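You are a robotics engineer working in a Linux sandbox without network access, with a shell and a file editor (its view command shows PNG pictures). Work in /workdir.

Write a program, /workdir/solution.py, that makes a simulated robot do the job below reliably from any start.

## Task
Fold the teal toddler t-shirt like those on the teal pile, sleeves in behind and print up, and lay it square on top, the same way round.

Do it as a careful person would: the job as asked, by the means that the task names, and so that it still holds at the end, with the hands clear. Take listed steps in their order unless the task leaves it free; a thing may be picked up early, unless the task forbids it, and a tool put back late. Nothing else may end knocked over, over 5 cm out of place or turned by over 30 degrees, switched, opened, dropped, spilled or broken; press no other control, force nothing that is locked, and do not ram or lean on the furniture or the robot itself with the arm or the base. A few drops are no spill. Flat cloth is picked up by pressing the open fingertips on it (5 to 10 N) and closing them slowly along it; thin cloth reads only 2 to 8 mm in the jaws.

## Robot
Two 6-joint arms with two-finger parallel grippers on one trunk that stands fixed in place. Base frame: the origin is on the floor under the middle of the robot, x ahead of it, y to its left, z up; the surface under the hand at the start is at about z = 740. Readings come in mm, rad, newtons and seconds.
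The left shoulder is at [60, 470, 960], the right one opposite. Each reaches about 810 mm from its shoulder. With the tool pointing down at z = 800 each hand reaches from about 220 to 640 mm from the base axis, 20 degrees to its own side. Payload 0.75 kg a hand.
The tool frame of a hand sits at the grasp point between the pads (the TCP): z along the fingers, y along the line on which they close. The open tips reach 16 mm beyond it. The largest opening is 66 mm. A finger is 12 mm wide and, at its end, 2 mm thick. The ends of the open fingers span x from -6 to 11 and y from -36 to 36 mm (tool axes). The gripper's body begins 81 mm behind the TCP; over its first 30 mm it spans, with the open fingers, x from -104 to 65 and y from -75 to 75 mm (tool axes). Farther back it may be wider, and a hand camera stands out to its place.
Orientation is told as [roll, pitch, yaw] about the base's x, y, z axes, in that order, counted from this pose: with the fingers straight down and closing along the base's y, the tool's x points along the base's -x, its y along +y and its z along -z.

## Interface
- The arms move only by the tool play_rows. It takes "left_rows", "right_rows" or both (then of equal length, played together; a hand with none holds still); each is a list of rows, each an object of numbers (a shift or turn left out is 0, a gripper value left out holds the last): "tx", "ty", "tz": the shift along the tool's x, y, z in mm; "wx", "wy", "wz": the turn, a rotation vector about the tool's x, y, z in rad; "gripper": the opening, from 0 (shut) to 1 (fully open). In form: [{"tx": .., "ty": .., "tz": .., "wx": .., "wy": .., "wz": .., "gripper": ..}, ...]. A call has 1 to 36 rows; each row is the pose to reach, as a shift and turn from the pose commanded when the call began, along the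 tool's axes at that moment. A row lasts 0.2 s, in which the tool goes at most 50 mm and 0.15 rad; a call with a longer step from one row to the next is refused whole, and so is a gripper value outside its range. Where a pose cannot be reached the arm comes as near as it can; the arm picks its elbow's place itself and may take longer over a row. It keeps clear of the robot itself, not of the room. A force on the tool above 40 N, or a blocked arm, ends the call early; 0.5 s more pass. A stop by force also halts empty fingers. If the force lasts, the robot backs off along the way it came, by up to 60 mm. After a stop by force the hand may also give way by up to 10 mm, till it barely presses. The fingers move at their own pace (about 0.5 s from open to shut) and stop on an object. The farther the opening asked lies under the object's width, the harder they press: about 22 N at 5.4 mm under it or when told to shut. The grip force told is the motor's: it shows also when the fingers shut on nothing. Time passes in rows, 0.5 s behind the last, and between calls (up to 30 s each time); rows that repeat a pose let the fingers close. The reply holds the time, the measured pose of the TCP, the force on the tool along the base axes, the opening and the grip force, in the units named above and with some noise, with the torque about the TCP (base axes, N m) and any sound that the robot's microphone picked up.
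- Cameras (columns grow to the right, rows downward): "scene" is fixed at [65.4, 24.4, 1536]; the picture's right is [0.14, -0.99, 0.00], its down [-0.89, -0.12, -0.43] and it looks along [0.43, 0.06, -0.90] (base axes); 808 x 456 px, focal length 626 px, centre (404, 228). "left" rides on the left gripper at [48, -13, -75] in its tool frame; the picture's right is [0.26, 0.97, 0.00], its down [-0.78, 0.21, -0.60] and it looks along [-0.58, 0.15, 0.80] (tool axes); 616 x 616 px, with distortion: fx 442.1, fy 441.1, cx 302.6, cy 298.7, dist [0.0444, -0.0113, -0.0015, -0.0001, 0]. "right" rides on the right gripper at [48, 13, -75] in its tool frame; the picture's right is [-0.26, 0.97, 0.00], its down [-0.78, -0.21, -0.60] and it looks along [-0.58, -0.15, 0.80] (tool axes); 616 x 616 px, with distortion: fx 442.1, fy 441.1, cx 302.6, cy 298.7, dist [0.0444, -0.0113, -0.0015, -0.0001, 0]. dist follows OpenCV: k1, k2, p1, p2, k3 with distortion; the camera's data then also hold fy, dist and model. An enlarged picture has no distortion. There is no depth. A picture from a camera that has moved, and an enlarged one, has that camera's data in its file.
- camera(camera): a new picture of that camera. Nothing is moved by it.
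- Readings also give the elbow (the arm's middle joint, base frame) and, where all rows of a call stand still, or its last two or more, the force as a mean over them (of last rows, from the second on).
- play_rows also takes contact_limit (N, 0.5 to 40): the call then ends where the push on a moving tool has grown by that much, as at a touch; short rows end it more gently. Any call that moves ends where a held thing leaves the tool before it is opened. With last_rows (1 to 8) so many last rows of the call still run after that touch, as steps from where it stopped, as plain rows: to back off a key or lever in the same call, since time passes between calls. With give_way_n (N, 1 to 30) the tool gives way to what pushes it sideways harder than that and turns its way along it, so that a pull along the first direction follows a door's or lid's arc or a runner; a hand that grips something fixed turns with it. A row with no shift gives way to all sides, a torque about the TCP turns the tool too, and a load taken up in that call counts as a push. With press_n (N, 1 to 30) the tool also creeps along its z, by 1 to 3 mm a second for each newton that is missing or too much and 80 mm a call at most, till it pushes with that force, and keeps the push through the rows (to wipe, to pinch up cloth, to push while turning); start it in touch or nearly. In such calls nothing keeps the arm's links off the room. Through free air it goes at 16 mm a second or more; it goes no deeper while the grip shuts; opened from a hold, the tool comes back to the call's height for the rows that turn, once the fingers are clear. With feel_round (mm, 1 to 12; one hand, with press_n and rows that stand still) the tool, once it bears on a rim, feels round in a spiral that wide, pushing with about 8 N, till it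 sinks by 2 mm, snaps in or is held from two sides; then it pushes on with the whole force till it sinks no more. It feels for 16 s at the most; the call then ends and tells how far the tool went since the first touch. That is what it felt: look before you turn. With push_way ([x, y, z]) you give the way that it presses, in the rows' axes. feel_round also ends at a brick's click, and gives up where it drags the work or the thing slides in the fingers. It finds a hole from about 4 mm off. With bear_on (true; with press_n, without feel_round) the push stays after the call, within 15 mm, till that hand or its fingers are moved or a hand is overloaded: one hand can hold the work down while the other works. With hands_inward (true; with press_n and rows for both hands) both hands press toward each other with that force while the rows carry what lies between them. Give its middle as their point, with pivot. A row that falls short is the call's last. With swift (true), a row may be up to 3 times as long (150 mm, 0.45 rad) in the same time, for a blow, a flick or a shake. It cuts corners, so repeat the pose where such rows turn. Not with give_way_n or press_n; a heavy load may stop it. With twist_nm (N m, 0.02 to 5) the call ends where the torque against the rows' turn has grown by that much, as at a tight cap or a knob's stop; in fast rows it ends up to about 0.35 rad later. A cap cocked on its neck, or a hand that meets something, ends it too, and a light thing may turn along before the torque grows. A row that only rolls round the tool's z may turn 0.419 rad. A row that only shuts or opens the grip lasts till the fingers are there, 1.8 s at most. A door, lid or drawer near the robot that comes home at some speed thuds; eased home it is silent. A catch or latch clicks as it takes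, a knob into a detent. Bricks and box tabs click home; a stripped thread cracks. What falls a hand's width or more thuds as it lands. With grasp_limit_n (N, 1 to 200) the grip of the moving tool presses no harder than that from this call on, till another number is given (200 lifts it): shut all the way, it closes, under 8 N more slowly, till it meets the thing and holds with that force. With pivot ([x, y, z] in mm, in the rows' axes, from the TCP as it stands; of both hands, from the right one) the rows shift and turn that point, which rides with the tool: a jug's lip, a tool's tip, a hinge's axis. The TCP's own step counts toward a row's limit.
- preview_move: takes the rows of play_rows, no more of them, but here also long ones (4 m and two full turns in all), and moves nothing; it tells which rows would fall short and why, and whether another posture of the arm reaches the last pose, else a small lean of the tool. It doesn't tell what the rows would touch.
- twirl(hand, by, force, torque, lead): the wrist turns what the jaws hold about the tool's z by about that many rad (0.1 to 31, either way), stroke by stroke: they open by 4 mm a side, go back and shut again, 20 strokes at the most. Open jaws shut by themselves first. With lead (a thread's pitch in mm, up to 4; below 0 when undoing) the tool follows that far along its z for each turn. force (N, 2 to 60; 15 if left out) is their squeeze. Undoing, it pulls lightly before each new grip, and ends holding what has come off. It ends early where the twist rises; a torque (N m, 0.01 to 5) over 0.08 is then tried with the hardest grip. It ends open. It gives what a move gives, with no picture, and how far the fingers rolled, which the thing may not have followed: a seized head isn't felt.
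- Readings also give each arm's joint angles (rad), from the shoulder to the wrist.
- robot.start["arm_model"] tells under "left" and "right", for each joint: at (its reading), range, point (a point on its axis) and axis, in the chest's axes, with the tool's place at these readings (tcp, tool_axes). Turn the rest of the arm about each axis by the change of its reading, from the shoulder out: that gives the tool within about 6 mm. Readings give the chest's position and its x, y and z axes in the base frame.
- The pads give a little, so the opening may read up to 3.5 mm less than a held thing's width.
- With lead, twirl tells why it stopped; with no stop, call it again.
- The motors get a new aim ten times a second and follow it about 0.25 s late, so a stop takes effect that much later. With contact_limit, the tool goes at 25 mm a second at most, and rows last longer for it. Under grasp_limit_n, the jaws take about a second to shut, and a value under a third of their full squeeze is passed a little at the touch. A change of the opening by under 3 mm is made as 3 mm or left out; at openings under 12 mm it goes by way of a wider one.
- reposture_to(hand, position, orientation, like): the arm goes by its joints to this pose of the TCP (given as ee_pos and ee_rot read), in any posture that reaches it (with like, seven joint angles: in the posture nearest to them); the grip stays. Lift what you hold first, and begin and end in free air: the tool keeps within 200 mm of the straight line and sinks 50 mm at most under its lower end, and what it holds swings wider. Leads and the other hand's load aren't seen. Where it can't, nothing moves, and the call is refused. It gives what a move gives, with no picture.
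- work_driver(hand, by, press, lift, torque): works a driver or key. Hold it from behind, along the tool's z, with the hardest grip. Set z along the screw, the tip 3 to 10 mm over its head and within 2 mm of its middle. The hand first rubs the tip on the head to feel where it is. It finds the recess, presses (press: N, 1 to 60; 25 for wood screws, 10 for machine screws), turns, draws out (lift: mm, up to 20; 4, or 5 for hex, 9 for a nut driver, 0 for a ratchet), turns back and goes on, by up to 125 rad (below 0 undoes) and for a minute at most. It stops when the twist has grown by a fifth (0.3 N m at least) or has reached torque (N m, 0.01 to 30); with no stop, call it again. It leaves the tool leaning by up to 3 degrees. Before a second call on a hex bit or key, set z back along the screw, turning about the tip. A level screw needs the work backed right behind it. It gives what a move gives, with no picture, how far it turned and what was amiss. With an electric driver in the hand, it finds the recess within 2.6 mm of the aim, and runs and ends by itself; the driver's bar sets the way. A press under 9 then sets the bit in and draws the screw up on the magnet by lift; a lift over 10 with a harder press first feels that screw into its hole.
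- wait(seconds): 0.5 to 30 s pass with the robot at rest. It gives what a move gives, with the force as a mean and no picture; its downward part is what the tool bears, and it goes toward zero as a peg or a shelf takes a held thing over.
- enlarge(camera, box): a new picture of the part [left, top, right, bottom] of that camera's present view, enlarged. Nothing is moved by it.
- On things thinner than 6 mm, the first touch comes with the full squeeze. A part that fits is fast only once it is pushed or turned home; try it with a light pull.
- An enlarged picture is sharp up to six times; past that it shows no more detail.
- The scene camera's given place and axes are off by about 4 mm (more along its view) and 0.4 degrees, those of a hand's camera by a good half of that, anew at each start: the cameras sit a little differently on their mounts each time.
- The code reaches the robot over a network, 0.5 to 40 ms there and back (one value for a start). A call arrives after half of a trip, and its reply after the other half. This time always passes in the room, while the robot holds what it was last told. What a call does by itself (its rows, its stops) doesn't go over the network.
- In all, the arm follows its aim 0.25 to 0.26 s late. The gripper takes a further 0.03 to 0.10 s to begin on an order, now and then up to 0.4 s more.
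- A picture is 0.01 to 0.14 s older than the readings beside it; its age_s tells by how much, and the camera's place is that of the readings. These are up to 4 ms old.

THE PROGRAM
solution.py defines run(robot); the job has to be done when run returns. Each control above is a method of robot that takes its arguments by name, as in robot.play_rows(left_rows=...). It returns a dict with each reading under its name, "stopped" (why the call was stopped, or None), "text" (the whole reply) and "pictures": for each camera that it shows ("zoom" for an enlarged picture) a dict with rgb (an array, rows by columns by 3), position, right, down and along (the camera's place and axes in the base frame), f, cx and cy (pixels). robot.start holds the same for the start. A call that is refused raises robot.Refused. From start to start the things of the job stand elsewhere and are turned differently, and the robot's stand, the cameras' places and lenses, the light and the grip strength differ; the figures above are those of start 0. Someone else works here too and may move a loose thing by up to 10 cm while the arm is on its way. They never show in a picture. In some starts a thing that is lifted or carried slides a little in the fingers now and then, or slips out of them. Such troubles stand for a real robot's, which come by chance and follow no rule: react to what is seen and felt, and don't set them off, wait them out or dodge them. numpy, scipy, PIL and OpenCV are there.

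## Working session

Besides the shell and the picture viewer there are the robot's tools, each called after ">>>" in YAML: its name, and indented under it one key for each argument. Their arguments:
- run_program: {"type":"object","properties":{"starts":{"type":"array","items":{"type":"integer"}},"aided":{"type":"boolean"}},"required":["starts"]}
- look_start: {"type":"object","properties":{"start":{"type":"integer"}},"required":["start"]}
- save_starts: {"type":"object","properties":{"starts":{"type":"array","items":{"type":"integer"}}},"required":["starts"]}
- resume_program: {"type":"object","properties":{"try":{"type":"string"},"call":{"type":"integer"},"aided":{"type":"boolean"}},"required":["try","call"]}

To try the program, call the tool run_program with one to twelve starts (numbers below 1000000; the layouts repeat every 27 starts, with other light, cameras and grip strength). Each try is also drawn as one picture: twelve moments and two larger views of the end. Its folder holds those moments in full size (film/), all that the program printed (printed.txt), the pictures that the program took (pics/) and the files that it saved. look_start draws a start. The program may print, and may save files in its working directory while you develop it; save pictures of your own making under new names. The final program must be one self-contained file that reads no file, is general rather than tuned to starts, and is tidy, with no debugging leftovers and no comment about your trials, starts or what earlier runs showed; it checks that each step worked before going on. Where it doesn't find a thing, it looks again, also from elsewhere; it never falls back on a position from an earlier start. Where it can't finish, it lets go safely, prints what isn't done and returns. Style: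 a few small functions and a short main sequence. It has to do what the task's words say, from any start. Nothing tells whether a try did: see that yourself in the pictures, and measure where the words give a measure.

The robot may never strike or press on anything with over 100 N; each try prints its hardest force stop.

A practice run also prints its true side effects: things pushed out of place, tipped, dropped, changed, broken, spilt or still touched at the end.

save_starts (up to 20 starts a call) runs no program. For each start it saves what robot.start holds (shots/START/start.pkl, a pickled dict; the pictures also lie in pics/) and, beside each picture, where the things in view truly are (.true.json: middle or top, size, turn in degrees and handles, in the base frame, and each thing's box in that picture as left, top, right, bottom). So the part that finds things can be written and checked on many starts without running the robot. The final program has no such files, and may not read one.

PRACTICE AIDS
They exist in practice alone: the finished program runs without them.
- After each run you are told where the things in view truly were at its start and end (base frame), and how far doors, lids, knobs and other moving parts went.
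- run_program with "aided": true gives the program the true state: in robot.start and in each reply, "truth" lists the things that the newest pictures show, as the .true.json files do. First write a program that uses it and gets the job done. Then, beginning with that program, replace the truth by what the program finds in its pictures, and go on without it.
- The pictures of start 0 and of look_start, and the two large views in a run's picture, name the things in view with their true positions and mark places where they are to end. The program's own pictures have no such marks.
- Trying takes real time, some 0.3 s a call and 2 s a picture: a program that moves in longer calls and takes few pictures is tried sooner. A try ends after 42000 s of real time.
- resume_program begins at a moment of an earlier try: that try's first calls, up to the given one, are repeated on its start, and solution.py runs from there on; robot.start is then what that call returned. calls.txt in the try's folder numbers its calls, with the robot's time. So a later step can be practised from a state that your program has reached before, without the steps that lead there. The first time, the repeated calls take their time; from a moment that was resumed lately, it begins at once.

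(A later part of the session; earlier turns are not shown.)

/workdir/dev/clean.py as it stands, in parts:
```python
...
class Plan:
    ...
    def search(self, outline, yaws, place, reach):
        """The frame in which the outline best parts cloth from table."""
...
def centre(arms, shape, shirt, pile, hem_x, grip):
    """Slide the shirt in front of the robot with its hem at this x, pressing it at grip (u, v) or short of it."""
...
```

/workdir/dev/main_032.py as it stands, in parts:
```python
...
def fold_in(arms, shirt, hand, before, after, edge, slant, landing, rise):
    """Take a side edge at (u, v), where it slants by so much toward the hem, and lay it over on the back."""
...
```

```bash
cd /workdir; cat dev/v1.py dev/hook.py dev/build.sh; ls runs/033_start198 runs/033_start198/* | head -120; cat runs/033_start198/printed.txt | head -50
```

```text
def VARIANT(n):
    k=n%27
    return dict(CORNER=CORNER._replace(landing=(HEM+[26,34][k%2],40)),PRINT_LEEWAY=4 if k%3==0 else 10)


# ======== dev hook
import os as _os, sys as _sys, pickle as _pickle, traceback as _tb
def _log(*a):
    with open('log.txt','a') as f: print(*a,file=f)
def _where():
    f=_sys._getframe(2); n=[]
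    while f:
        c=f.f_code.co_name
        if c not in('attempt','run','_run','move','play','picture','fold_and_stack','fold','views','closely','<module>') and f.f_globals is globals() and c[0] not in '<_': n.append(c)
        f=f.f_back
    return '.'.join(n[::-1])
class _Proxy:
    def __init__(s,r): s.r=r; s.start=r.start; s.Refused=r.Refused; s.n=0; s.last=r.start; s.arms=None
    def keep(s,r,cam,name):
        pic=r['pictures'][cam]; cv2.imwrite(name+'.png',pic['rgb'][:,:,::-1])
        _pickle.dump({**{k:v for k,v in {**s.last,**r}.items() if k!='pictures'},'cam':'scene' if cam=='zoom' else cam,'pic':{k:v for k,v in pic.items() if k!='rgb'}},open(name+'.pkl','wb'))
    def camera(s,camera):
        r=s.r.camera(camera=camera); s.n+=1; w=_where(); s.keep(r,camera,'%03d_%s_%s'%(s.n,camera[0],w)); s.truth=r.get('truth',[])
        if camera=='scene': s.scene={k:np.asarray(v) for k,v in r['pictures']['scene'].items()}
        _log(f'#{s.n} pic {camera} {w}',*[f"{t['name'][:6]}:{t['centre']},{t.get('yaw')}" +(f" c={t['own_corners'][:2]} n={t['neck']}" if 'neck' in t else '') for t in s.truth if camera=='scene' or 'spot' in w])
        return r
    def snap(s,w):
        for cam in CAMS:
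            r=s.r.camera(camera=cam); s.n+=1; s.keep(r,cam,'%03d_%s_snap.%s'%(s.n,cam[0],w))
            if cam=='scene': _log(f'#{s.n} snap',*[f"c={t['own_corners'][:2]} n={t['neck']}" for t in r.get('truth',[]) if 'neck' in t])
    def zoom(s,name,c,half=150,z=770):
        P=np.array([[c[0]+i*half,c[1]+j*half,z] for i in(-1,1) for j in(-1,1)]); uv=np.stack(project(s.scene,P),-1)
        lo=np.maximum(uv.min(0),0); hi=np.minimum(uv.max(0),[808,456])
        r=s.r.enlarge(camera='scene',box=[int(lo[0]),int(lo[1]),int(hi[0]),int(hi[1])]); s.n+=1; s.keep(r,'zoom',name)
    def play_rows(s,**kw):
        r=s.last=s.r.play_rows(**kw); s.n+=1; s.hands=[k[:-5] for k in kw if k.endswith('_rows')]; return r
    def __getattr__(s,k):
        def f(**kw):
            s.n+=1; r=getattr(s.r,k)(**kw); _log(f'#{s.n} {k}',r['stopped'],r['text'][:200] if k!='wait' else ''); return r
        return f
_play=Arms.play
def _logged_play(s,plan,*a,**k):
    try: _play(s,plan,*a,**k)
    finally:
        l=s.reading; w=_where()
        if not w.endswith('park') or l['stopped']:
            _log(f"#{s.robot.n} t={l['clock']:.1f} {w}",*[f"{h[0].upper()} {np.round(p.tip).astype(int)} e={np.round(s.felt(h).tip-p.tip).astype(int)} F={np.round(l[h+'_contact_force']).astype(int)} g={l[h+'_finger_gap']}/{l[h+'_gripper_force']:.0f}" for h,p in plan[-1].items()],l['stopped'] or '',' | '.join(x for x in l['text'].split('\n') if 'short' in x or 'sound' in x.lower())[:200])
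    if w.split('.')[0] in SNAP and w.split('.')[-1] in('carry',) and len(plan)>3 or w.split('.')[0] in SNAP and w.endswith('pinch') and list(plan[-1].values())[0].opening==0:
        s.robot.snap(w)
Arms.play=_logged_play
SNAP=('lay_on_pile',); CAMS=('scene',)
_find=find; _match=Plan.match; _q=[None]
def _logged_match(s,*a):
    r=_match(s,*a); _q[0]=np.round(r,2); return r
Plan.match=_logged_match
def find(picture,shape,expected,*a):
    _q[0]=None; f=_find(picture,shape,expected,*a)
    _log('   find',shape.name,_q[0],'exp',expected.place.round(),round(expected.yaw),'->',f and f'{f.frame.place.round()} {f.frame.yaw:.1f} size {(np.ptp(shape.outline,axis=0)*f.scale).round()}')
    return f
_edge=edge_offset
def edge_offset(*a,**k):
    r=_edge(*a,**k); _log('   edge',r if r is None else round(r,1)); return r
_init=Trouble.__init__
def _trouble(s,*a): _init(s,*a); _log('TROUBLE',_where(),*a)
Trouble.__init__=_trouble
def _after(name,where):
    f=globals()[name]
    def _g(arms,*a):
        r=f(arms,*a); arms.robot.zoom(name,where(r,*a)); return r
    globals()[name]=_g
_fold=fold
def fold(arms,shirt,before,after,*a):
    r=_fold(arms,shirt,before,after,*a)
    if after is STRIP: arms.robot.zoom('strip',r.at(-90,0),210)
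    if after is BUNDLE: arms.robot.zoom('fold_in_half',r.place)
    return r
_after('turn_round',lambda r,*a:r.place); _after('lay_on_pile',lambda r,b,p:p.frame.place)
_top=print_top
def print_top(*a):
    r=_top(*a); _log('   top',r if r is None else r.round()); return r
_motif=Plan.motif
def _logged_motif(s,*a):
    r=_motif(s,*a); _log('   motif',len(r)); return r
Plan.motif=_logged_motif
_run=run
def run(robot):
    n=int(_os.getcwd().split('start')[-1].split('_')[0]); globals()['RUN']=int(_os.path.basename(_os.getcwd()).split('_')[0]); globals().update(VARIANT(n)); _log('variant',VARIANT(n))
    try: _run(_Proxy(robot))
    except Exception: _log(_tb.format_exc()[-900:])
#!/bin/bash
# build.sh [variant file]: with an argument, a dev build
cd /workdir
cp src/main.py dev/clean.py
if [ -n "$1" ]; then cat dev/clean.py dev/hook.py $1 > solution.py; else cp dev/clean.py solution.py; fi
python3 -m py_compile solution.py && wc -l dev/clean.py
runs/033_start198/002_s_centre.see.pkl
runs/033_start198/002_s_centre.see.png
runs/033_start198/004_r_centre.make_room.spot_pile.look_down.pkl
runs/033_start198/004_r_centre.make_room.spot_pile.look_down.png
runs/033_start198/006_r_centre.make_room.spot_pile.look_down.pkl
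runs/033_start198/006_r_centre.make_room.spot_pile.look_down.png
runs/033_start198/009_s_centre.slide.check_unmoved.pkl
runs/033_start198/009_s_centre.slide.check_unmoved.png
runs/033_start198/013_s_centre.see.pkl
runs/033_start198/013_s_centre.see.png
runs/033_start198/016_s_centre.slide.check_unmoved.pkl
runs/033_start198/016_s_centre.slide.check_unmoved.png
runs/033_start198/020_s_centre.see.pkl
runs/033_start198/020_s_centre.see.png
runs/033_start198/021_s_see.pkl
runs/033_start198/021_s_see.png
runs/033_start198/023_s_fold_in.pinch.check_unmoved.pkl
runs/033_start198/023_s_fold_in.pinch.check_unmoved.png
runs/033_start198/024_l_fold_in.pinch.pkl
runs/033_start198/024_l_fold_in.pinch.png
runs/033_start198/030_s_see.pkl
runs/033_start198/030_s_see.png
runs/033_start198/032_s_fold_in.pinch.check_unmoved.pkl
runs/033_start198/032_s_fold_in.pinch.check_unmoved.png
runs/033_start198/033_l_fold_in.pinch.pkl
runs/033_start198/033_l_fold_in.pinch.png
runs/033_start198/040_s_see.pkl
runs/033_start198/040_s_see.png
runs/033_start198/042_s_fold_in.pinch.check_unmoved.pkl
runs/033_start198/042_s_fold_in.pinch.check_unmoved.png
runs/033_start198/043_l_fold_in.pinch.pkl
runs/033_start198/043_l_fold_in.pinch.png
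runs/033_start198/051_s_see.pkl
runs/033_start198/051_s_see.png
runs/033_start198/053_s_fold_in.pinch.check_unmoved.pkl
runs/033_start198/053_s_fold_in.pinch.check_unmoved.png
runs/033_start198/054_l_fold_in.pinch.pkl
runs/033_start198/054_l_fold_in.pinch.png
runs/033_start198/060_s_see.pkl
runs/033_start198/060_s_see.png
runs/033_start198/calls.txt
runs/033_start198/film.png
runs/033_start198/log.txt
runs/033_start198/printed.txt
runs/033_start198/solution.py

runs/033_start198:
002_s_centre.see.pkl
002_s_centre.see.png
004_r_centre.make_room.spot_pile.look_down.pkl
004_r_centre.make_room.spot_pile.look_down.png
006_r_centre.make_room.spot_pile.look_down.pkl
006_r_centre.make_room.spot_pile.look_down.png
009_s_centre.slide.check_unmoved.pkl
009_s_centre.slide.check_unmoved.png
013_s_centre.see.pkl
013_s_centre.see.png
016_s_centre.slide.check_unmoved.pkl
016_s_centre.slide.check_unmoved.png
020_s_centre.see.pkl
020_s_centre.see.png
021_s_see.pkl
021_s_see.png
023_s_fold_in.pinch.check_unmoved.pkl
023_s_fold_in.pinch.check_unmoved.png
024_l_fold_in.pinch.pkl
024_l_fold_in.pinch.png
030_s_see.pkl
030_s_see.png
032_s_fold_in.pinch.check_unmoved.pkl
032_s_fold_in.pinch.check_unmoved.png
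033_l_fold_in.pinch.pkl
033_l_fold_in.pinch.png
040_s_see.pkl
040_s_see.png
042_s_fold_in.pinch.check_unmoved.pkl
042_s_fold_in.pinch.check_unmoved.png
043_l_fold_in.pinch.pkl
043_l_fold_in.pinch.png
051_s_see.pkl
051_s_see.png
053_s_fold_in.pinch.check_unmoved.pkl
053_s_fold_in.pinch.check_unmoved.png
054_l_fold_in.pinch.pkl
054_l_fold_in.pinch.png
060_s_see.pkl
060_s_see.png
calls.txt
film
film.png
log.txt
pics
printed.txt
solution.py

runs/033_start198/film:
00_0s.png
01_10s.png
02_19s.png
03_32s.png
04_33s.png
05_43s.png
06_49s.png
07_59s.png
08_68s.png
09_79s.png
10_88s.png
11_94s.png

runs/033_start198/pics:
000_left.json
000_left.png
000_right.json
000_right.png
000_scene.json
000_scene.png
002_scene.json
002_scene.png
004_right.json
004_right.png
The shirt is not folded neatly on the pile: the cloth is not in the fingers
```

```bash
cd /workdir; cat dev/g.py dev/fin.py dev/a3.py dev/ed.py; cat runs/033_start198/log.txt | cut -c1-260 | head -120
```

```text
"""g.py RUN starts|all patterns cols size [half]  (pattern may end in :k for the k-th match, :* for all)"""
import sys; sys.path.insert(0,'/workdir/dev')
from vis import *
import os,glob
def tile(run,n,size,half):
    if n is None: return np.zeros((size,size,3),np.uint8)
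    r,p=shot(run,n); p={**p,**{k:np.array(p[k],float) for k in('position','right','down','along')}}
    if r['cam']=='scene':
        t=[t for t in r.get('truth',[]) if 'toddler' in t['name']]
        x,y,z=t[0]['centre'] if t else (400,0,748)
        im=top(p,min(z,792),(x+half,x-half),(y+half,y-half),2*half/size)
    else: im=p['rgb'][::-1,::-1]
    im=cv2.resize(np.ascontiguousarray(im),(size,size),interpolation=cv2.INTER_AREA)
    cv2.putText(im,run.split('start')[-1]+' '+n[:26],(3,12),0,0.4,(255,255,0),1)
    return im
a=sys.argv
if a[2]=='all': runs=sorted([os.path.basename(d) for i in a[1].split(',') for d in glob.glob(f'/workdir/runs/{i}_start*')],key=lambda s:int(s.split('start')[-1]))
else: runs=[f'{i}_start{s}' for i in a[1].split(',') for s in a[2].split(',') if os.path.exists(f'/workdir/runs/{i}_start{s}')]
cols=int(a[4]); size=int(a[5]); half=int(a[6]) if len(a)>6 else 150; ims=[]
for r in runs:
    for pat in a[3].split(','):
        pat,_,k=pat.partition(':'); m=sorted(os.path.basename(f)[:-4] for f in glob.glob(f'/workdir/runs/{r}/{pat}.pkl'))
        if k=='*': ims+=[tile(r,n,size,half) for n in m]
        else:
            k=int(k or -1); ims.append(tile(r,m[k] if -len(m)<=k<len(m) else None,size,half))
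while len(ims)%cols: ims.append(np.zeros_like(ims[0]))
save(np.vstack([np.hstack(ims[i:i+cols]) for i in range(0,len(ims),cols)]))
"""fin.py RUNGLOB: the shirt's true box in the true frame of the pile's top shirt, when held / let go / at the end"""
import sys,glob,os,pickle,numpy as np
def loc(P,tp):
    a=np.radians(tp['yaw']+90); R=np.array([[np.cos(a),np.sin(a)],[-np.sin(a),np.cos(a)]]); return (np.array(P)[...,:2]-np.array(tp['centre'][:2]))@R.T
def box(s,tp):
    c=loc(s['corners'],tp); c=c[np.argsort(-c[:,0])]; far=c[:2][np.argsort(-c[:2,1])]; near=c[2:][np.argsort(-c[2:,1])]
    L=np.linalg.norm(far-near,axis=1).mean(); W=np.linalg.norm(far[0]-far[1]); d=(far-near).mean(0)
    return f"{L:.0f}x{W:.0f} yaw {np.degrees(np.arctan2(d[1],d[0])):3.0f} far {far[:,0].mean()-99.5:3.0f} near {-near[:,0].mean()-99.5:3.0f} L {(far[0,1]+near[0,1])/2-90:3.0f} R {-(far[1,1]+near[1,1])/2-90:3.0f} top {s['top_z']:.0f} neck {loc(s['neck'],tp).round()}"
for d in sorted(glob.glob(f'/workdir/runs/{sys.argv[1]}'),key=lambda s:int(s.split('start')[-1])):
    fs=sorted(glob.glob(d+'/[0-9]*.pkl')); out=[]; tp=None; first=None
    for f in fs:
        r=pickle.load(open(f,'rb')); T=r.get('truth',[]); ps=[x for x in T if 'folded' in x['name']]; ss=[x for x in T if 'neck' in x]
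        if ps: tp=max(ps,key=lambda x:x['centre'][2])
        if ss and ss[0]['centre'][2]>780 and ss[0]['top_z']<840 and ps:
            if any(k in f for k in sys.argv[2:]): out.append(f"  {os.path.basename(f)[:28]:28} pile {tp['centre']} {tp['yaw']+90:.0f} | {box(ss[0],tp)}")
    print(d.split('/')[-1]); print('\n'.join(out))
import sys,glob,pickle,os,numpy as np
for pat in sys.argv[1:]:
  for d in sorted(glob.glob(f'/workdir/runs/{pat}')):
    out=[];last=None
    for f in sorted(glob.glob(d+'/[0-9]*_s_*.pkl')):
        r=pickle.load(open(f,'rb')); t=[t for t in r.get('truth',[]) if 'neck' in t]
        if not t: continue
        c=np.array(t[0]['own_corners']); w=round(np.linalg.norm(c[0]-c[1])); n=os.path.basename(f)[6:-4]
        n=n.replace('snap.','*').split('.'); n=n[0][:9]+('.'+n[-1][:4] if '*' in n[0] else '')
        if w!=last: out.append(f'{n}:{w}')
        last=w
    print(os.path.basename(d)[:3],d[-3:],' '.join(out[1:]))
class Ed:
    def __init__(s,p='/workdir/src/main.py'): s.p=p; s.s=open(p).read()
    def rep(s,a,b):
        assert a in s.s,a
        s.s=s.s.replace(a,b)
    def span(s,a,b,new):
        i=s.s.index(a); s.s=s.s[:i]+new+s.s[s.s.index(b,i+1):]
    def save(s): open(s.p,'w').write(s.s)
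variant {'CORNER': Flap(edge=(-262, 150), slant=0, flank=-25, landing=(-253, 40)), 'PRINT_LEEWAY': 4}
#2 pic scene centre.see teal t:[438.0, 72.0, 742.0],None c=[[192.0, 8.0, 742.0], [303.0, 288.0, 742.0]] n=[606.0, 6.0, 742.0] folded:[463.0, -377.0, 770.0],-70.0 folded:[466.0, -366.0, 750.0],-73.0
   find open shirt [0.84 0.99] exp [520.  50.] 0 -> [511.  44.] -21.8 size [398. 476.]
#3 t=5.4 centre.make_room.spot_pile.look_down R [ 400 -400 1030] e=[-2 -2  0] F=[-13  -2  -5] g=66.0/0  
#4 pic right centre.make_room.spot_pile.look_down teal t:[438.0, 72.0, 742.0],None c=[[192.0, 8.0, 742.0], [303.0, 288.0, 742.0]] n=[606.0, 6.0, 742.0] folded:[463.0, -377.0, 770.0],-70.0 folded:[466.0, -366.0, 750.0],-73.0
   motif 1433
   find pile [0.89 1.  ] exp [ 430. -400.] 0 -> [ 461. -389.] 23.3 size [176. 166.]
#5 t=7.2 centre.make_room.spot_pile.look_down R [ 434 -401  890] e=[1 2 3] F=[2 0 4] g=66.0/0  
#6 pic right centre.make_room.spot_pile.look_down teal t:[438.0, 72.0, 742.0],None c=[[192.0, 8.0, 742.0], [303.0, 288.0, 742.0]] n=[606.0, 6.0, 742.0] folded:[463.0, -377.0, 770.0],-70.0 folded:[466.0, -366.0, 750.0],-73.0
   motif 1521
   find pile [0.82 1.  ] exp [ 461. -389.] 23 -> [ 463. -386.] 24.9 size [175. 164.]
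#8 t=13.0 centre.slide L [484 190 775] e=[0 0 5] F=[-4  2  3] g=49.0/0 R [391 -42 775] e=[2 2 8] F=[ 0 -2  5] g=51.0/0  
#9 pic scene centre.slide.check_unmoved teal t:[438.0, 72.0, 742.0],None c=[[192.0, 8.0, 742.0], [303.0, 288.0, 742.0]] n=[606.0, 6.0, 742.0] folded:[466.0, -366.0, 750.0],-73.0 folded:[463.0, -377.0, 770.0],-70.0
   find open shirt [0.68 0.99] exp [511.  44.] -22 -> [511.  44.] -21.8 size [398. 476.]
#10 t=15.4 centre.slide L [488 194 729] e=[ 2 -8 18] F=[-12   6  17] g=48.4/0 R [391 -48 729] e=[ 2  6 10] F=[-1  0  5] g=50.6/1  
#11 t=18.8 centre.slide L [464 125 830] e=[ -4   3 -20] F=[-1  2 -7] g=49.6/0 R [ 464 -125  830] e=[ -6  -2 -19] F=[ 1  0 -6] g=49.7/0  
#13 pic scene centre.see teal t:[465.0, 4.0, 743.0],None c=[[255.0, -126.0, 742.0], [288.0, 173.0, 742.0]] n=[640.0, -9.0, 742.0] folded:[463.0, -377.0, 770.0],-70.0 folded:[466.0, -366.0, 750.0],-73.0
   find open shirt [0.91 1.  ] exp [544.   0.] 0 -> [541.  -1.] -5.4 size [383. 474.]
#15 t=25.3 centre.slide L [473 131 775] e=[2 0 6] F=[-1  1  4] g=49.6/0 R [ 450 -118  775] e=[1 2 9] F=[1 0 4] g=49.7/0  
#16 pic scene centre.slide.check_unmoved teal t:[465.0, 4.0, 743.0],None c=[[255.0, -126.0, 742.0], [288.0, 173.0, 742.0]] n=[640.0, -9.0, 742.0] folded:[466.0, -366.0, 750.0],-73.0 folded:[463.0, -377.0, 770.0],-70.0
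   find open shirt [0.71 1.  ] exp [541.  -1.] -5 -> [542.  -4.] -6.3 size [383. 474.]
#17 t=27.2 centre.slide L [477 136 729] e=[ 2 -8 19] F=[-11   8  17] g=49.0/0 R [ 452 -124  729] e=[1 6 9] F=[0 0 6] g=49.7/0  
#18 t=29.2 centre.slide L [453 125 830] e=[ -5   2 -19] F=[-2  1 -6] g=49.6/0 R [ 453 -125  830] e=[ -6  -2 -19] F=[ 0  1 -6] g=49.7/0  
#20 pic scene centre.see teal t:[458.0, 2.0, 743.0],None c=[[253.0, -132.0, 742.0], [287.0, 167.0, 742.0]] n=[629.0, -1.0, 742.0] folded:[463.0, -377.0, 770.0],-70.0 folded:[466.0, -366.0, 750.0],-73.0
   find open shirt [0.93 0.97] exp [533.   0.] 0 -> [530.   2.] -0.7 size [386. 477.]
#21 pic scene see teal t:[458.0, 2.0, 743.0],None c=[[253.0, -132.0, 742.0], [287.0, 167.0, 742.0]] n=[629.0, -1.0, 742.0] folded:[463.0, -377.0, 770.0],-70.0 folded:[466.0, -366.0, 750.0],-73.0
   find open shirt [0.93 0.97] exp [530.   2.] -1 -> [530.   2.] -0.7 size [386. 477.]
   edge None
   edge 12.5
#22 t=35.9 fold_in.pinch L [270 158 756] e=[ 3 -3  7] F=[ 1 -1  5] g=33.4/0  
#23 pic scene fold_in.pinch.check_unmoved teal t:[458.0, 2.0, 743.0],None c=[[253.0, -132.0, 742.0], [287.0, 167.0, 742.0]] n=[629.0, -1.0, 742.0] folded:[463.0, -377.0, 770.0],-70.0 folded:[466.0, -366.0, 750.0],-73.0
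   find open shirt [0.86 0.98] exp [530.   2.] -1 -> [530.   2.] -0.6 size [386. 477.]
#24 pic left fold_in.pinch
   edge None
   edge -7.3
#25 t=38.0 fold_in.pinch L [267 154 734] e=[ 2 -1 10] F=[-4  8 20] g=34.3/3  
#26 t=38.9 fold_in.pinch.press_lightly L [267 154 736] e=[ 2 -1  8] F=[-4  9 17] g=34.4/4  
#27 t=40.5 fold_in.pinch L [266 137 736] e=[2 8 8] F=[-7 22 23] g=0.0/24  
TROUBLE fold_in.pinch.check_held the cloth is not in the fingers
#28 t=42.6 let_go L [266 137 890] e=[ -2   4 -12] F=[ 0  2 -8] g=30.0/0 R [ 340 -400  950] e=[-1  0 -5] F=[ 9  1 -1] g=29.7/0  
#30 pic scene see teal t:[458.0, 2.0, 743.0],None c=[[253.0, -132.0, 742.0], [287.0, 167.0, 742.0]] n=[629.0, -1.0, 742.0] folded:[463.0, -377.0, 770.0],-70.0 folded:[466.0, -366.0, 750.0],-73.0
   find open shirt [0.93 0.98] exp [530.   2.] -1 -> [530.   2.] -0.7 size [387. 477.]
   find half-folded shirt [0.93 0.93] exp [530.   2.] -1 -> [531.   5.] -1.2 size [384. 471.]
   edge None
   edge 12.3
#31 t=48.8 fold_in.pinch L [270 158 756] e=[ 2 -1  7] F=[0 1 6] g=34.0/0  
#32 pic scene fold_in.pinch.check_unmoved teal t:[458.0, 2.0, 743.0],None c=[[253.0, -132.0, 742.0], [287.0, 167.0, 742.0]] n=[629.0, -1.0, 742.0] folded:[463.0, -377.0, 770.0],-70.0 folded:[466.0, -366.0, 750.0],-73.0
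   find open shirt [0.87 0.98] exp [530.   2.] -1 -> [530.   2.] -0.5 size [387. 476.]
#33 pic left fold_in.pinch
   edge None
   edge -7.3
#34 t=50.9 fold_in.pinch L [268 152 734] e=[ 1  2 10] F=[-9 16 22] g=33.9/0  
#35 t=51.8 fold_in.pinch.press_lightly L [268 152 735] e=[1 2 8] F=[-9 15 17] g=33.7/0  
#36 t=52.7 fold_in.pinch.press_lightly L [268 152 737] e=[1 2 6] F=[-6 11 14] g=33.5/0  
#37 t=54.2 fold_in.pinch L [268 135 737] e=[3 5 6] F=[-8 18 15] g=0.0/26  
TROUBLE fold_in.pinch.check_held the cloth is not in the fingers
#38 t=56.4 let_go L [268 135 890] e=[ -2   4 -12] F=[ 0  1 -7] g=30.0/0 R [ 340 -400  950] e=[-1  0 -3] F=[ 3  1 -1] g=29.7/0  
#40 pic scene see teal t:[458.0, 2.0, 743.0],None c=[[253.0, -132.0, 742.0], [287.0, 167.0, 742.0]] n=[629.0, -1.0, 742.0] folded:[463.0, -377.0, 770.0],-70.0 folded:[466.0, -366.0, 750.0],-73.0
   find open shirt [0.93 0.97] exp [530.   2.] -1 -> [530.   2.] -0.7 size [386. 477.]
   find half-folded shirt [0.93 0.93] exp [530.   2.] -1 -> [531.   5.] -1.2 size [384. 471.]
   edge None
   edge 12.2
#41 t=63.0 fold_in.pinch L [270 158 756] e=[ 3 -2  7] F=[1 0 4] g=33.0/0  
#42 pic scene fold_in.pinch.check_unmoved teal t:[458.0, 2.0, 743.0],None c=[[253.0, -132.0, 742.0], [287.0, 167.0, 742.0]] n=[629.0, -1.0, 742.0] folded:[463.0, -377.0, 770.0],-70.0 folded:[466.0, -366.0, 750.0],-73.0
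   find open shirt [0.87 0.98] exp [530.   2.] -1 -> [530.   2.] -0.4 size [387. 476.]
#43 pic left fold_in.pinch
   edge None
   edge -7.2
#44 t=65.6 fold_in.pinch L [267 153 734] e=[ 1  2 10] F=[-6 14 24] g=32.7/0  
#45 t=66.6 fold_in.pinch.press_lightly L [267 153 735] e=[1 2 8] F=[-6 13 23] g=32.8/0  
#46 t=67.5 fold_in.pinch.press_lightly L [267 153 737] e=[1 2 6] F=[-6 12 18] g=33.0/0  
#47 t=68.4 fold_in.pinch.press_lightly L [267 153 739] e=[1 2 4] F=[-4  9 14] g=33.4/0  
#48 t=70.0 fold_in.pinch L [267 136 739] e=[3 4 4] F=[-5 13  9] g=0.0/26  
TROUBLE fold_in.pinch.check_held the cloth is not in the fingers
#49 t=72.1 let_go L [267 136 890] e=[ -2   4 -12] F=[ 0  1 -6] g=30.0/0 R [ 340 -400  950] e=[-1  0 -3] F=[-1  0 -2] g=29.7/0  
#51 pic scene see teal t:[458.0, 2.0, 743.0],None c=[[253.0, -132.0, 742.0], [287.0, 167.0, 742.0]] n=[629.0, -1.0, 742.0] folded:[463.0, -377.0, 770.0],-70.0 folded:[466.0, -366.0, 750.0],-73.0
   find open shirt [0.93 0.97] exp [530.   2.] -1 -> [530.   2.] -0.6 size [386. 477.]
   find half-folded shirt [0.93 0.93] exp [530.   2.] -1 -> [531.   4.] -1.2 size [384. 471.]
   edge None
   edge 12.5
#52 t=78.8 fold_in.pinch L [270 158 756] e=[ 4 -3  7] F=[ 2 -2  5] g=33.0/0  
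#53 pic scene fold_in.pinch.check_unmoved teal t:[458.0, 2.0, 743.0],None c=[[253.0, -132.0, 742.0], [287.0, 167.0, 742.0]] n=[629.0, -1.0, 742.0] folded:[463.0, -377.0, 770.0],-70.0 folded:[466.0, -366.0, 750.0],-73.0
   find open shirt [0.86 0.98] exp [530.   2.] -1 -> [530.   2.] -0.6 size [386. 477.]
#54 pic left fold_in.pinch
   edge None
   edge -7.2
#55 t=80.8 fold_in.pinch L [266 154 734] e=[ 2 -2 10] F=[-4  7 21] g=33.8/3  
#56 t=81.8 fold_in.pinch.press_lightly L [266 154 736] e=[ 2 -2  8] F=[-4  6 16] g=33.9/2  
#57 t=83.3 fold_in.pinch L [266 137 736] e=[2 9 8] F=[-11  28  24] g=0.0/26  
TROUBLE fold_in.pinch.check_held the cloth is not in the fingers
#58 t=85.4 let_go L [266 137 890] e=[ -1   3 -12] F=[ 0  1 -7] g=30.0/0 R [ 340 -400  950] e=[-2  0 -2] F=[2 0 0] g=29.9/0  
#60 pic scene see teal t:[458.0, 2.0, 743.0],None c=[[253.0, -132.0, 742.0], [287.0, 167.0, 742.0]] n=[629.0, -1.0, 742.0] folded:[463.0, -377.0, 770.0],-70.0 folded:[466.0, -366.0, 750.0],-73.0
   find open shirt [0.93 0.97] exp [530.   2.] -1 -> [530.   2.] -0.6 size [387. 477.]
   find half-folded shirt [0.93 0.93] exp [530.   2.] -1 -> [531.   5.] -1.2 size [384. 471.]
TROUBLE  the cloth is not in the fingers
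#61 t=90.2 let_go L [340 400 950] e=[-3 -1 -8] F=[ 2 -2 -6] g=30.0/0 R [ 340 -400  950] e=[-2  0 -2] F=[3 0 0] g=30.0/0  
#63 t=92.6 let_go L [340 400 950] e=[-2 -1 -7] F=[ 5 -1 -3] g=30.0/0 R [ 340 -400  950] e=[-2  0 -2] F=[3 1 1] g=30.0/0  
```

```bash
cd /workdir; python3 dev/g.py 033 198 '013_s*,021_s*,024_l*,033_l*,030_s*,060_s*' 3 520 270
```

```text
(no output)
```

View /workdir/m.png

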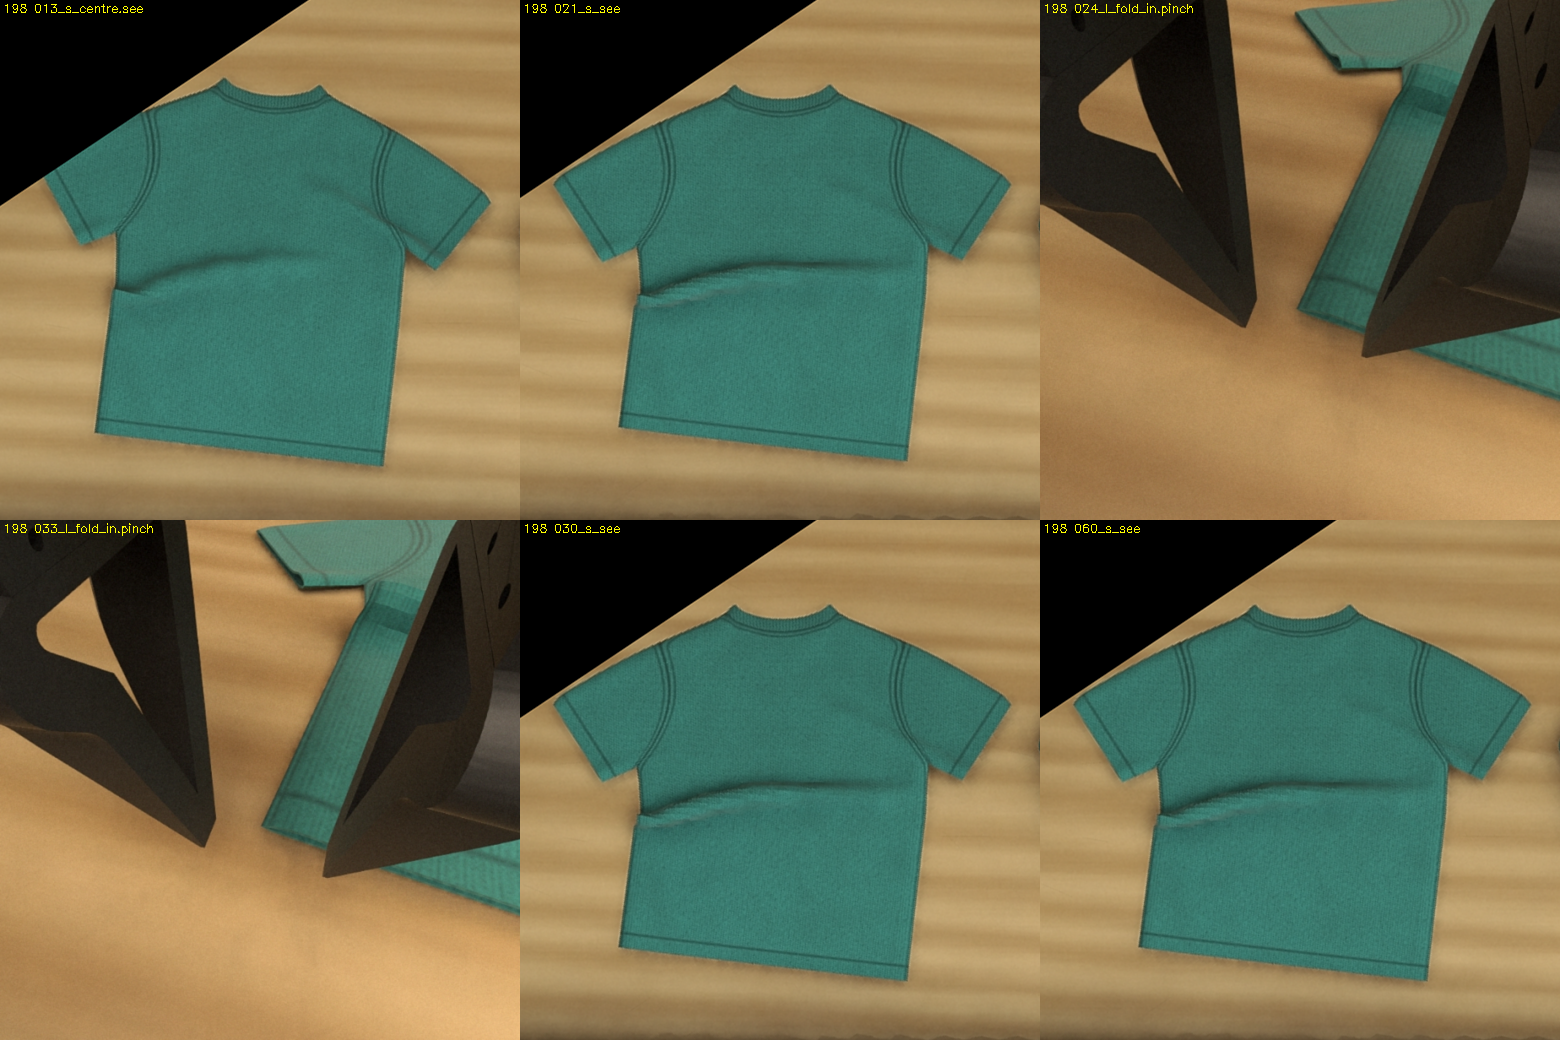

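```bash
cd /workdir; cat > dev/c1.py <<'E'
import sys,glob,re,numpy as np
for pat in sys.argv[1:]:
  for d in sorted(glob.glob(f'/workdir/runs/{pat}'),key=lambda s:int(s.split('start')[-1])):
    L=open(d+'/log.txt').read().split('\n'); out=[]
    for i,l in enumerate(L):
        if 'fold_in' in l: break
        if 'pic scene centre.see' in l or 'pic left centre.see' in l:
            m=re.search(r'c=(\[\[.*\]\]) n=(\[.*?\])',l); f=L[i+1].split('->')[-1]
            if m:
                c=np.array(eval(m[1]))[:,:2]; n=np.array(eval(m[2]))[:2]; h=c[1]-c[0]; hy=np.degrees(np.arctan2(-h[0],h[1]))
                out.append(f"[{f} | neck-corner {np.linalg.norm(c-n,axis=1).round()[::-1]} hemyaw {hy:.0f}]")
    print(d[-12:],*out)
E
python3 dev/c1.py '033*' '032*' '031*' | sed 's/size//g; s/  */ /g'
```

```text
033_start189 [ [513. 74.] -7.8 [397. 474.] | neck-corner [413. 414.] hemyaw -8] [ [538. 4.] -0.9 [389. 474.] | neck-corner [402. 409.] hemyaw -2]
033_start190 [ [511. 63.] 2.2 [396. 474.] | neck-corner [414. 413.] hemyaw 2] [ [538. 4.] -0.7 [389. 472.] | neck-corner [404. 409.] hemyaw -2]
033_start191 [ [534. 47.] -1.9 [396. 474.] | neck-corner [413. 414.] hemyaw -2] [ [539. 4.] -0.6 [389. 473.] | neck-corner [401. 409.] hemyaw -3]
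033_start192 [ [517. -65.] -3.8 [396. 471.] | neck-corner [413. 413.] hemyaw -4] [ [541. -4.] 0.0 [393. 471.] | neck-corner [411. 407.] hemyaw 1]
033_start193 [ [527. 32.] 2.8 [397. 473.] | neck-corner [414. 414.] hemyaw 3] [ [537. 5.] -0.1 [388. 473.] | neck-corner [401. 411.] hemyaw -2]
033_start194 [ [524. 35.] -6.1 [400. 477.] | neck-corner [414. 414.] hemyaw -6] [ [541. 1.] -1.5 [390. 476.] | neck-corner [400. 406.] hemyaw -3]
033_start195 [ [487. -45.] -9.1 [395. 473.] | neck-corner [414. 413.] hemyaw -9] [ [525. -10.] -3.2 [387. 473.] | neck-corner [407. 395.] hemyaw 1] [ [528. -3.] -2.0 [387. 474.] | neck-corner [405. 390.] hemyaw 3]
033_start196 [ [529. 151.] 17.9 [398. 477.] | neck-corner [414. 413.] hemyaw 18] [ [543. -1.] -1.4 [392. 477.] | neck-corner [405. 409.] hemyaw -2]
033_start197 [ [506. 45.] -10.3 [399. 475.] | neck-corner [414. 413.] hemyaw -11] [ [542. -5.] -1.9 [395. 475.] | neck-corner [404. 408.] hemyaw -3]
033_start198 [ [511. 44.] -21.8 [398. 476.] | neck-corner [414. 414.] hemyaw -22] [ [541. -1.] -5.4 [383. 474.] | neck-corner [396. 402.] hemyaw -6] [ [530. 2.] -0.7 [386. 477.] | neck-corner [381. 398.] hemyaw -6]
033_start199 [ [521. 76.] 20.1 [398. 477.] | neck-corner [413. 414.] hemyaw 20] [ [538. -0.] 0.4 [394. 476.] | neck-corner [406. 406.] hemyaw 0]
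033_start200 [ [523. 124.] 2.5 [399. 475.] | neck-corner [414. 414.] hemyaw 3] [ [539. 3.] -0.7 [391. 474.] | neck-corner [401. 409.] hemyaw -2]
032_start162 [ [518. 74.] -8.0 [393. 470.] | neck-corner [413. 414.] hemyaw -8] [ [536. 5.] -1.6 [386. 470.] | neck-corner [402. 409.] hemyaw -3]
032_start163 [ [520. 69.] 2.3 [398. 476.] | neck-corner [414. 413.] hemyaw 2] [ [540. 6.] -0.7 [389. 476.] | neck-corner [399. 408.] hemyaw -3]
032_start164 [ [532. 40.] -1.8 [400. 477.] | neck-corner [413. 414.] hemyaw -2] [ [550. -0.] -3.7 [398. 476.] | neck-corner [400. 408.] hemyaw -4]
032_start165 [ [515. -55.] -3.6 [397. 475.] | neck-corner [413. 413.] hemyaw -4] [ [541. -3.] 1.3 [393. 475.] | neck-corner [412. 409.] hemyaw 2]
032_start166 [ [521. 31.] 2.9 [395. 473.] | neck-corner [414. 414.] hemyaw 3] [ [535. 6.] -0.1 [389. 473.] | neck-corner [402. 410.] hemyaw -2]
032_start167 [ [517. 39.] -6.9 [396. 473.] | neck-corner [414. 414.] hemyaw -6] [ [538. 3.] -2.5 [388. 474.] | neck-corner [402. 408.] hemyaw -4]
032_start168 [ [494. -38.] -9.1 [399. 476.] | neck-corner [414. 413.] hemyaw -9] [ [535. -6.] -0.5 [392. 476.] | neck-corner [410. 403.] hemyaw 1]
032_start169 [ [533. 153.] 18.2 [396. 474.] | neck-corner [414. 413.] hemyaw 18] [ [541. 4.] -1.2 [390. 473.] | neck-corner [401. 410.] hemyaw -3]
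032_start170 [ [497. 41.] -11.0 [395. 472.] | neck-corner [414. 413.] hemyaw -11] [ [537. -1.] -2.5 [388. 471.] | neck-corner [407. 407.] hemyaw -2]
032_start171 [ [508. 39.] -21.5 [399. 477.] | neck-corner [414. 414.] hemyaw -22] [ [546. 8.] -5.2 [391. 475.] | neck-corner [396. 407.] hemyaw -8] [ [538. 6.] -1.6 [388. 481.] | neck-corner [385. 401.] hemyaw -7]
032_start172 [ [520. 73.] 19.8 [397. 475.] | neck-corner [413. 414.] hemyaw 20] [ [536. 1.] 1.3 [390. 474.] | neck-corner [409. 406.] hemyaw 2]
032_start173 [ [516. 117.] 3.2 [396. 474.] | neck-corner [414. 414.] hemyaw 3] [ [541. 2.] -1.3 [388. 474.] | neck-corner [400. 409.] hemyaw -4]
031_start135
031_start136
031_start137
031_start138
031_start139
031_start140
031_start141
031_start142
031_start143
031_start144
031_start145
031_start146
```

```bash
cd /workdir; grep -n "CORNER\b\|SLEEVE\b\|HEM_WAY\|NECK_ON" dev/main_032.py; sed -n '/^def fold_in(/,/^def fold_in_half/p' dev/main_032.py; cat > dev/c2.py <<'E'
import sys,glob,re
for d in sorted(glob.glob(f'/workdir/runs/{sys.argv[1]}'),key=lambda s:int(s.split('start')[-1])):
    L=open(d+'/log.txt').read().split('\n'); out=[]; sc=[]
    for i,l in enumerate(L):
        if re.search(r't=.* fold_in.pinch ',l) and 'edge' in L[i-1]: sc=[L[i-2].split()[-1],L[i-1].split()[-1]]
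        if re.search(r'pic (left|right) fold_in.pinch',l): out.append(f"{l.split()[2][0]} s({sc[0]:>5},{sc[1]:>5}) h({L[i+1].split()[-1]:>5},{L[i+2].split()[-1]:>5})")
    print(d[-3:],' | '.join(out[:5]))
E
python3 dev/c2.py '033*'; python3 dev/g.py 033 all 'strip' 4 400 215
```

```text
82:SLEEVE = [(-54, 150), (-70, 188), (10, 238), (21, 229), (68, 142)]
83:OPEN_SIDE = [(HEM, 150)] + SLEEVE
84:CORNER_IN = [(HEM, 88)] + SLEEVE
def fold_in(arms, shirt, hand, before, after, edge, slant, landing, rise):
    """Take a side edge at (u, v), where it slants by so much toward the hem, and lay it over on the back."""
    side, shirt = SIDE[hand], see(arms, before, shirt).frame
    outward = shirt.axis(side * (90 + slant))
    hold = Hold(shirt.beside(edge[0], side * edge[1]), outward, lean(downward(shirt.yaw + side * slant), outward, 3), 26)
    shift = pinch(arms, before, shirt, {hand: hold})[hand]
    start, end = hold.edge - hold.bite * outward + shift, shirt.beside(landing[0], side * landing[1]) + shift
    arms.move({hand: [Way(blend(start, end, share) + (12 + high * rise) * UP,
                          downward(shirt.yaw + side * slant * (1 - 2 * share)), 0, 25) for share, high in ARC]})
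    check_held(arms, [hand], 0.3)
    clear = end - 35 * shirt.axis(side * (90 - slant)) + 15 * UP
    arms.move({hand: [Way(opening=22), Way(clear, step=15), Way(clear + 60 * UP)]})
    arms.park([hand])
    return see(arms, after, shirt).frame


def fold_corner(arms, shirt, hand, before, after):
    return fold_in(arms, shirt, hand, before, after, (HEM + 25, 150), 0, CORNER_LANDING, CORNER_RISE)


def fold_sleeve(arms, shirt, hand, before, after):
    return fold_in(arms, shirt, hand, before, after, (-32, 212), 32, SLEEVE_LANDING, SLEEVE_RISE)


def fold_up(arms, shirt, before, after, short, tilt, slack):
    """Lift the near end and lay it down so far short of the neck."""
    found, bite = see(arms, before, shirt), 26
    grasp, shirt = take_end(arms, before, found, 15, bite, tilt), found.frame
    start, end = shirt.local(grasp.frame.place), np.array([NECK * found.scale[0] - short - bite, 0])
    rise = FOLD_RISE * (end - start)[0] / 2
    for part in ARC[:4], ARC[4:]:
        arms.move({hand: [Way(shirt.at(*blend(start, end, share) + (0, side * (grasp.half_span - slack * share)),
                                       12 + 8 * share + high * rise) + grasp.errors[hand], facing_out(shirt, side), step=20)
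                          for share, high in part] for hand, side in SIDE.items()})
        check_held(arms, SIDE, 0.3)
    release(arms, shirt)
    return see(arms, after, shirt).frame


def turn_up_hem(arms, shirt):
    return fold_up(arms, shirt, STRIP, TUCKED, TUCK_SHORT, 2, TUCK_SLACK)


def fold_in_half(arms, shirt):
189 l s(-11.5,  0.1) h( -5.1, -1.2) | l s(-25.6, -3.4) h( 10.1, -3.9) | r s( -3.6, -2.8) h( -6.6, -3.8) | r s(-18.2,  2.6) h(  2.8, -5.9)
190 l s(-12.2,  0.1) h(  0.2,  5.7) | l s(-25.5, -4.2) h(  7.3,  3.0) | r s( -4.8, -3.0) h(  0.9, -3.7) | r s(-15.7, -0.4) h( -0.7, -3.3)
191 l s(-14.3,  2.0) h( -0.8, -5.3) | l s(-23.4, -3.4) h( -4.8, -3.5) | r s( -3.8, -4.6) h(  1.5, 11.2) | r s(-14.8, -4.5) h(  8.1,  7.9)
192 l s( -3.5, -2.1) h(  3.4, 12.4) | l s( None, None) h( -8.4,  9.7) | r s( -3.6, -1.9) h(  7.3, -8.6) | r s(-12.5,  0.0) h( -2.3, -3.1)
193 l s(-10.1, -0.3) h(  1.3, 11.4) | l s(-26.6, -5.8) h(  2.4,  8.0) | r s( -3.1, -2.1) h(  4.0,  0.9) | r s( None, -5.2) h(-24.4,  2.3)
194 l s(-10.4,  1.8) h(  4.8,  1.6) | l s(-16.7, -0.4) h( -2.7,  2.9) | r s( -1.4, -7.1) h(  5.4, -7.0) | r s(-17.0, -0.7) h( -9.4, -0.5)
195 l s( -5.2,-11.4) h( -6.8, 14.4) | l s(-21.7, -5.0) h( 10.7,  5.8) | l s(-20.6, -3.4) h( 11.5,  7.3) | r s(-18.2, -1.8) h( -4.6,  0.9) | r s(-16.0,  1.5) h(  2.2, -5.7)
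196 l s( -8.6,  1.9) h( -0.1,  9.4) | l s(-16.2, -2.1) h(  5.8,  6.1) | r s( -1.4, -4.4) h( -7.4, -2.4) | r s(-14.9,  0.9) h( -1.7, -7.9)
197 l s( -3.4, -0.7) h(  6.1, 11.4) | l s( None, None) h(-23.8, 13.7) | l s( None, None) h(-23.9, 15.1) | r s( -1.4, -0.6) h(  7.3, -4.6) | r s(-16.4, -0.9) h( -9.2, -0.0)
198 l s( None, 12.5) h( None, -7.3) | l s( None, 12.3) h( None, -7.3) | l s( None, 12.2) h( None, -7.2) | l s( None, 12.5) h( None, -7.2)
199 l s( -3.0, -0.8) h(  4.6,  1.8) | l s( -2.0, -2.4) h(  5.1,  1.0) | l s( None, None) h(-27.1,  6.9) | r s(  0.2, -6.5) h( -0.8,  8.2) | r s(-17.6, -7.6) h( -1.5,  6.0)
200 l s(-11.1,  0.5) h(  5.3,  7.4) | l s(-19.0, -2.4) h( -8.3,  6.5) | r s( -3.1, -3.1) h(  2.2,  3.0) | r s(-18.8, -3.2) h( -1.3,  2.6)
```

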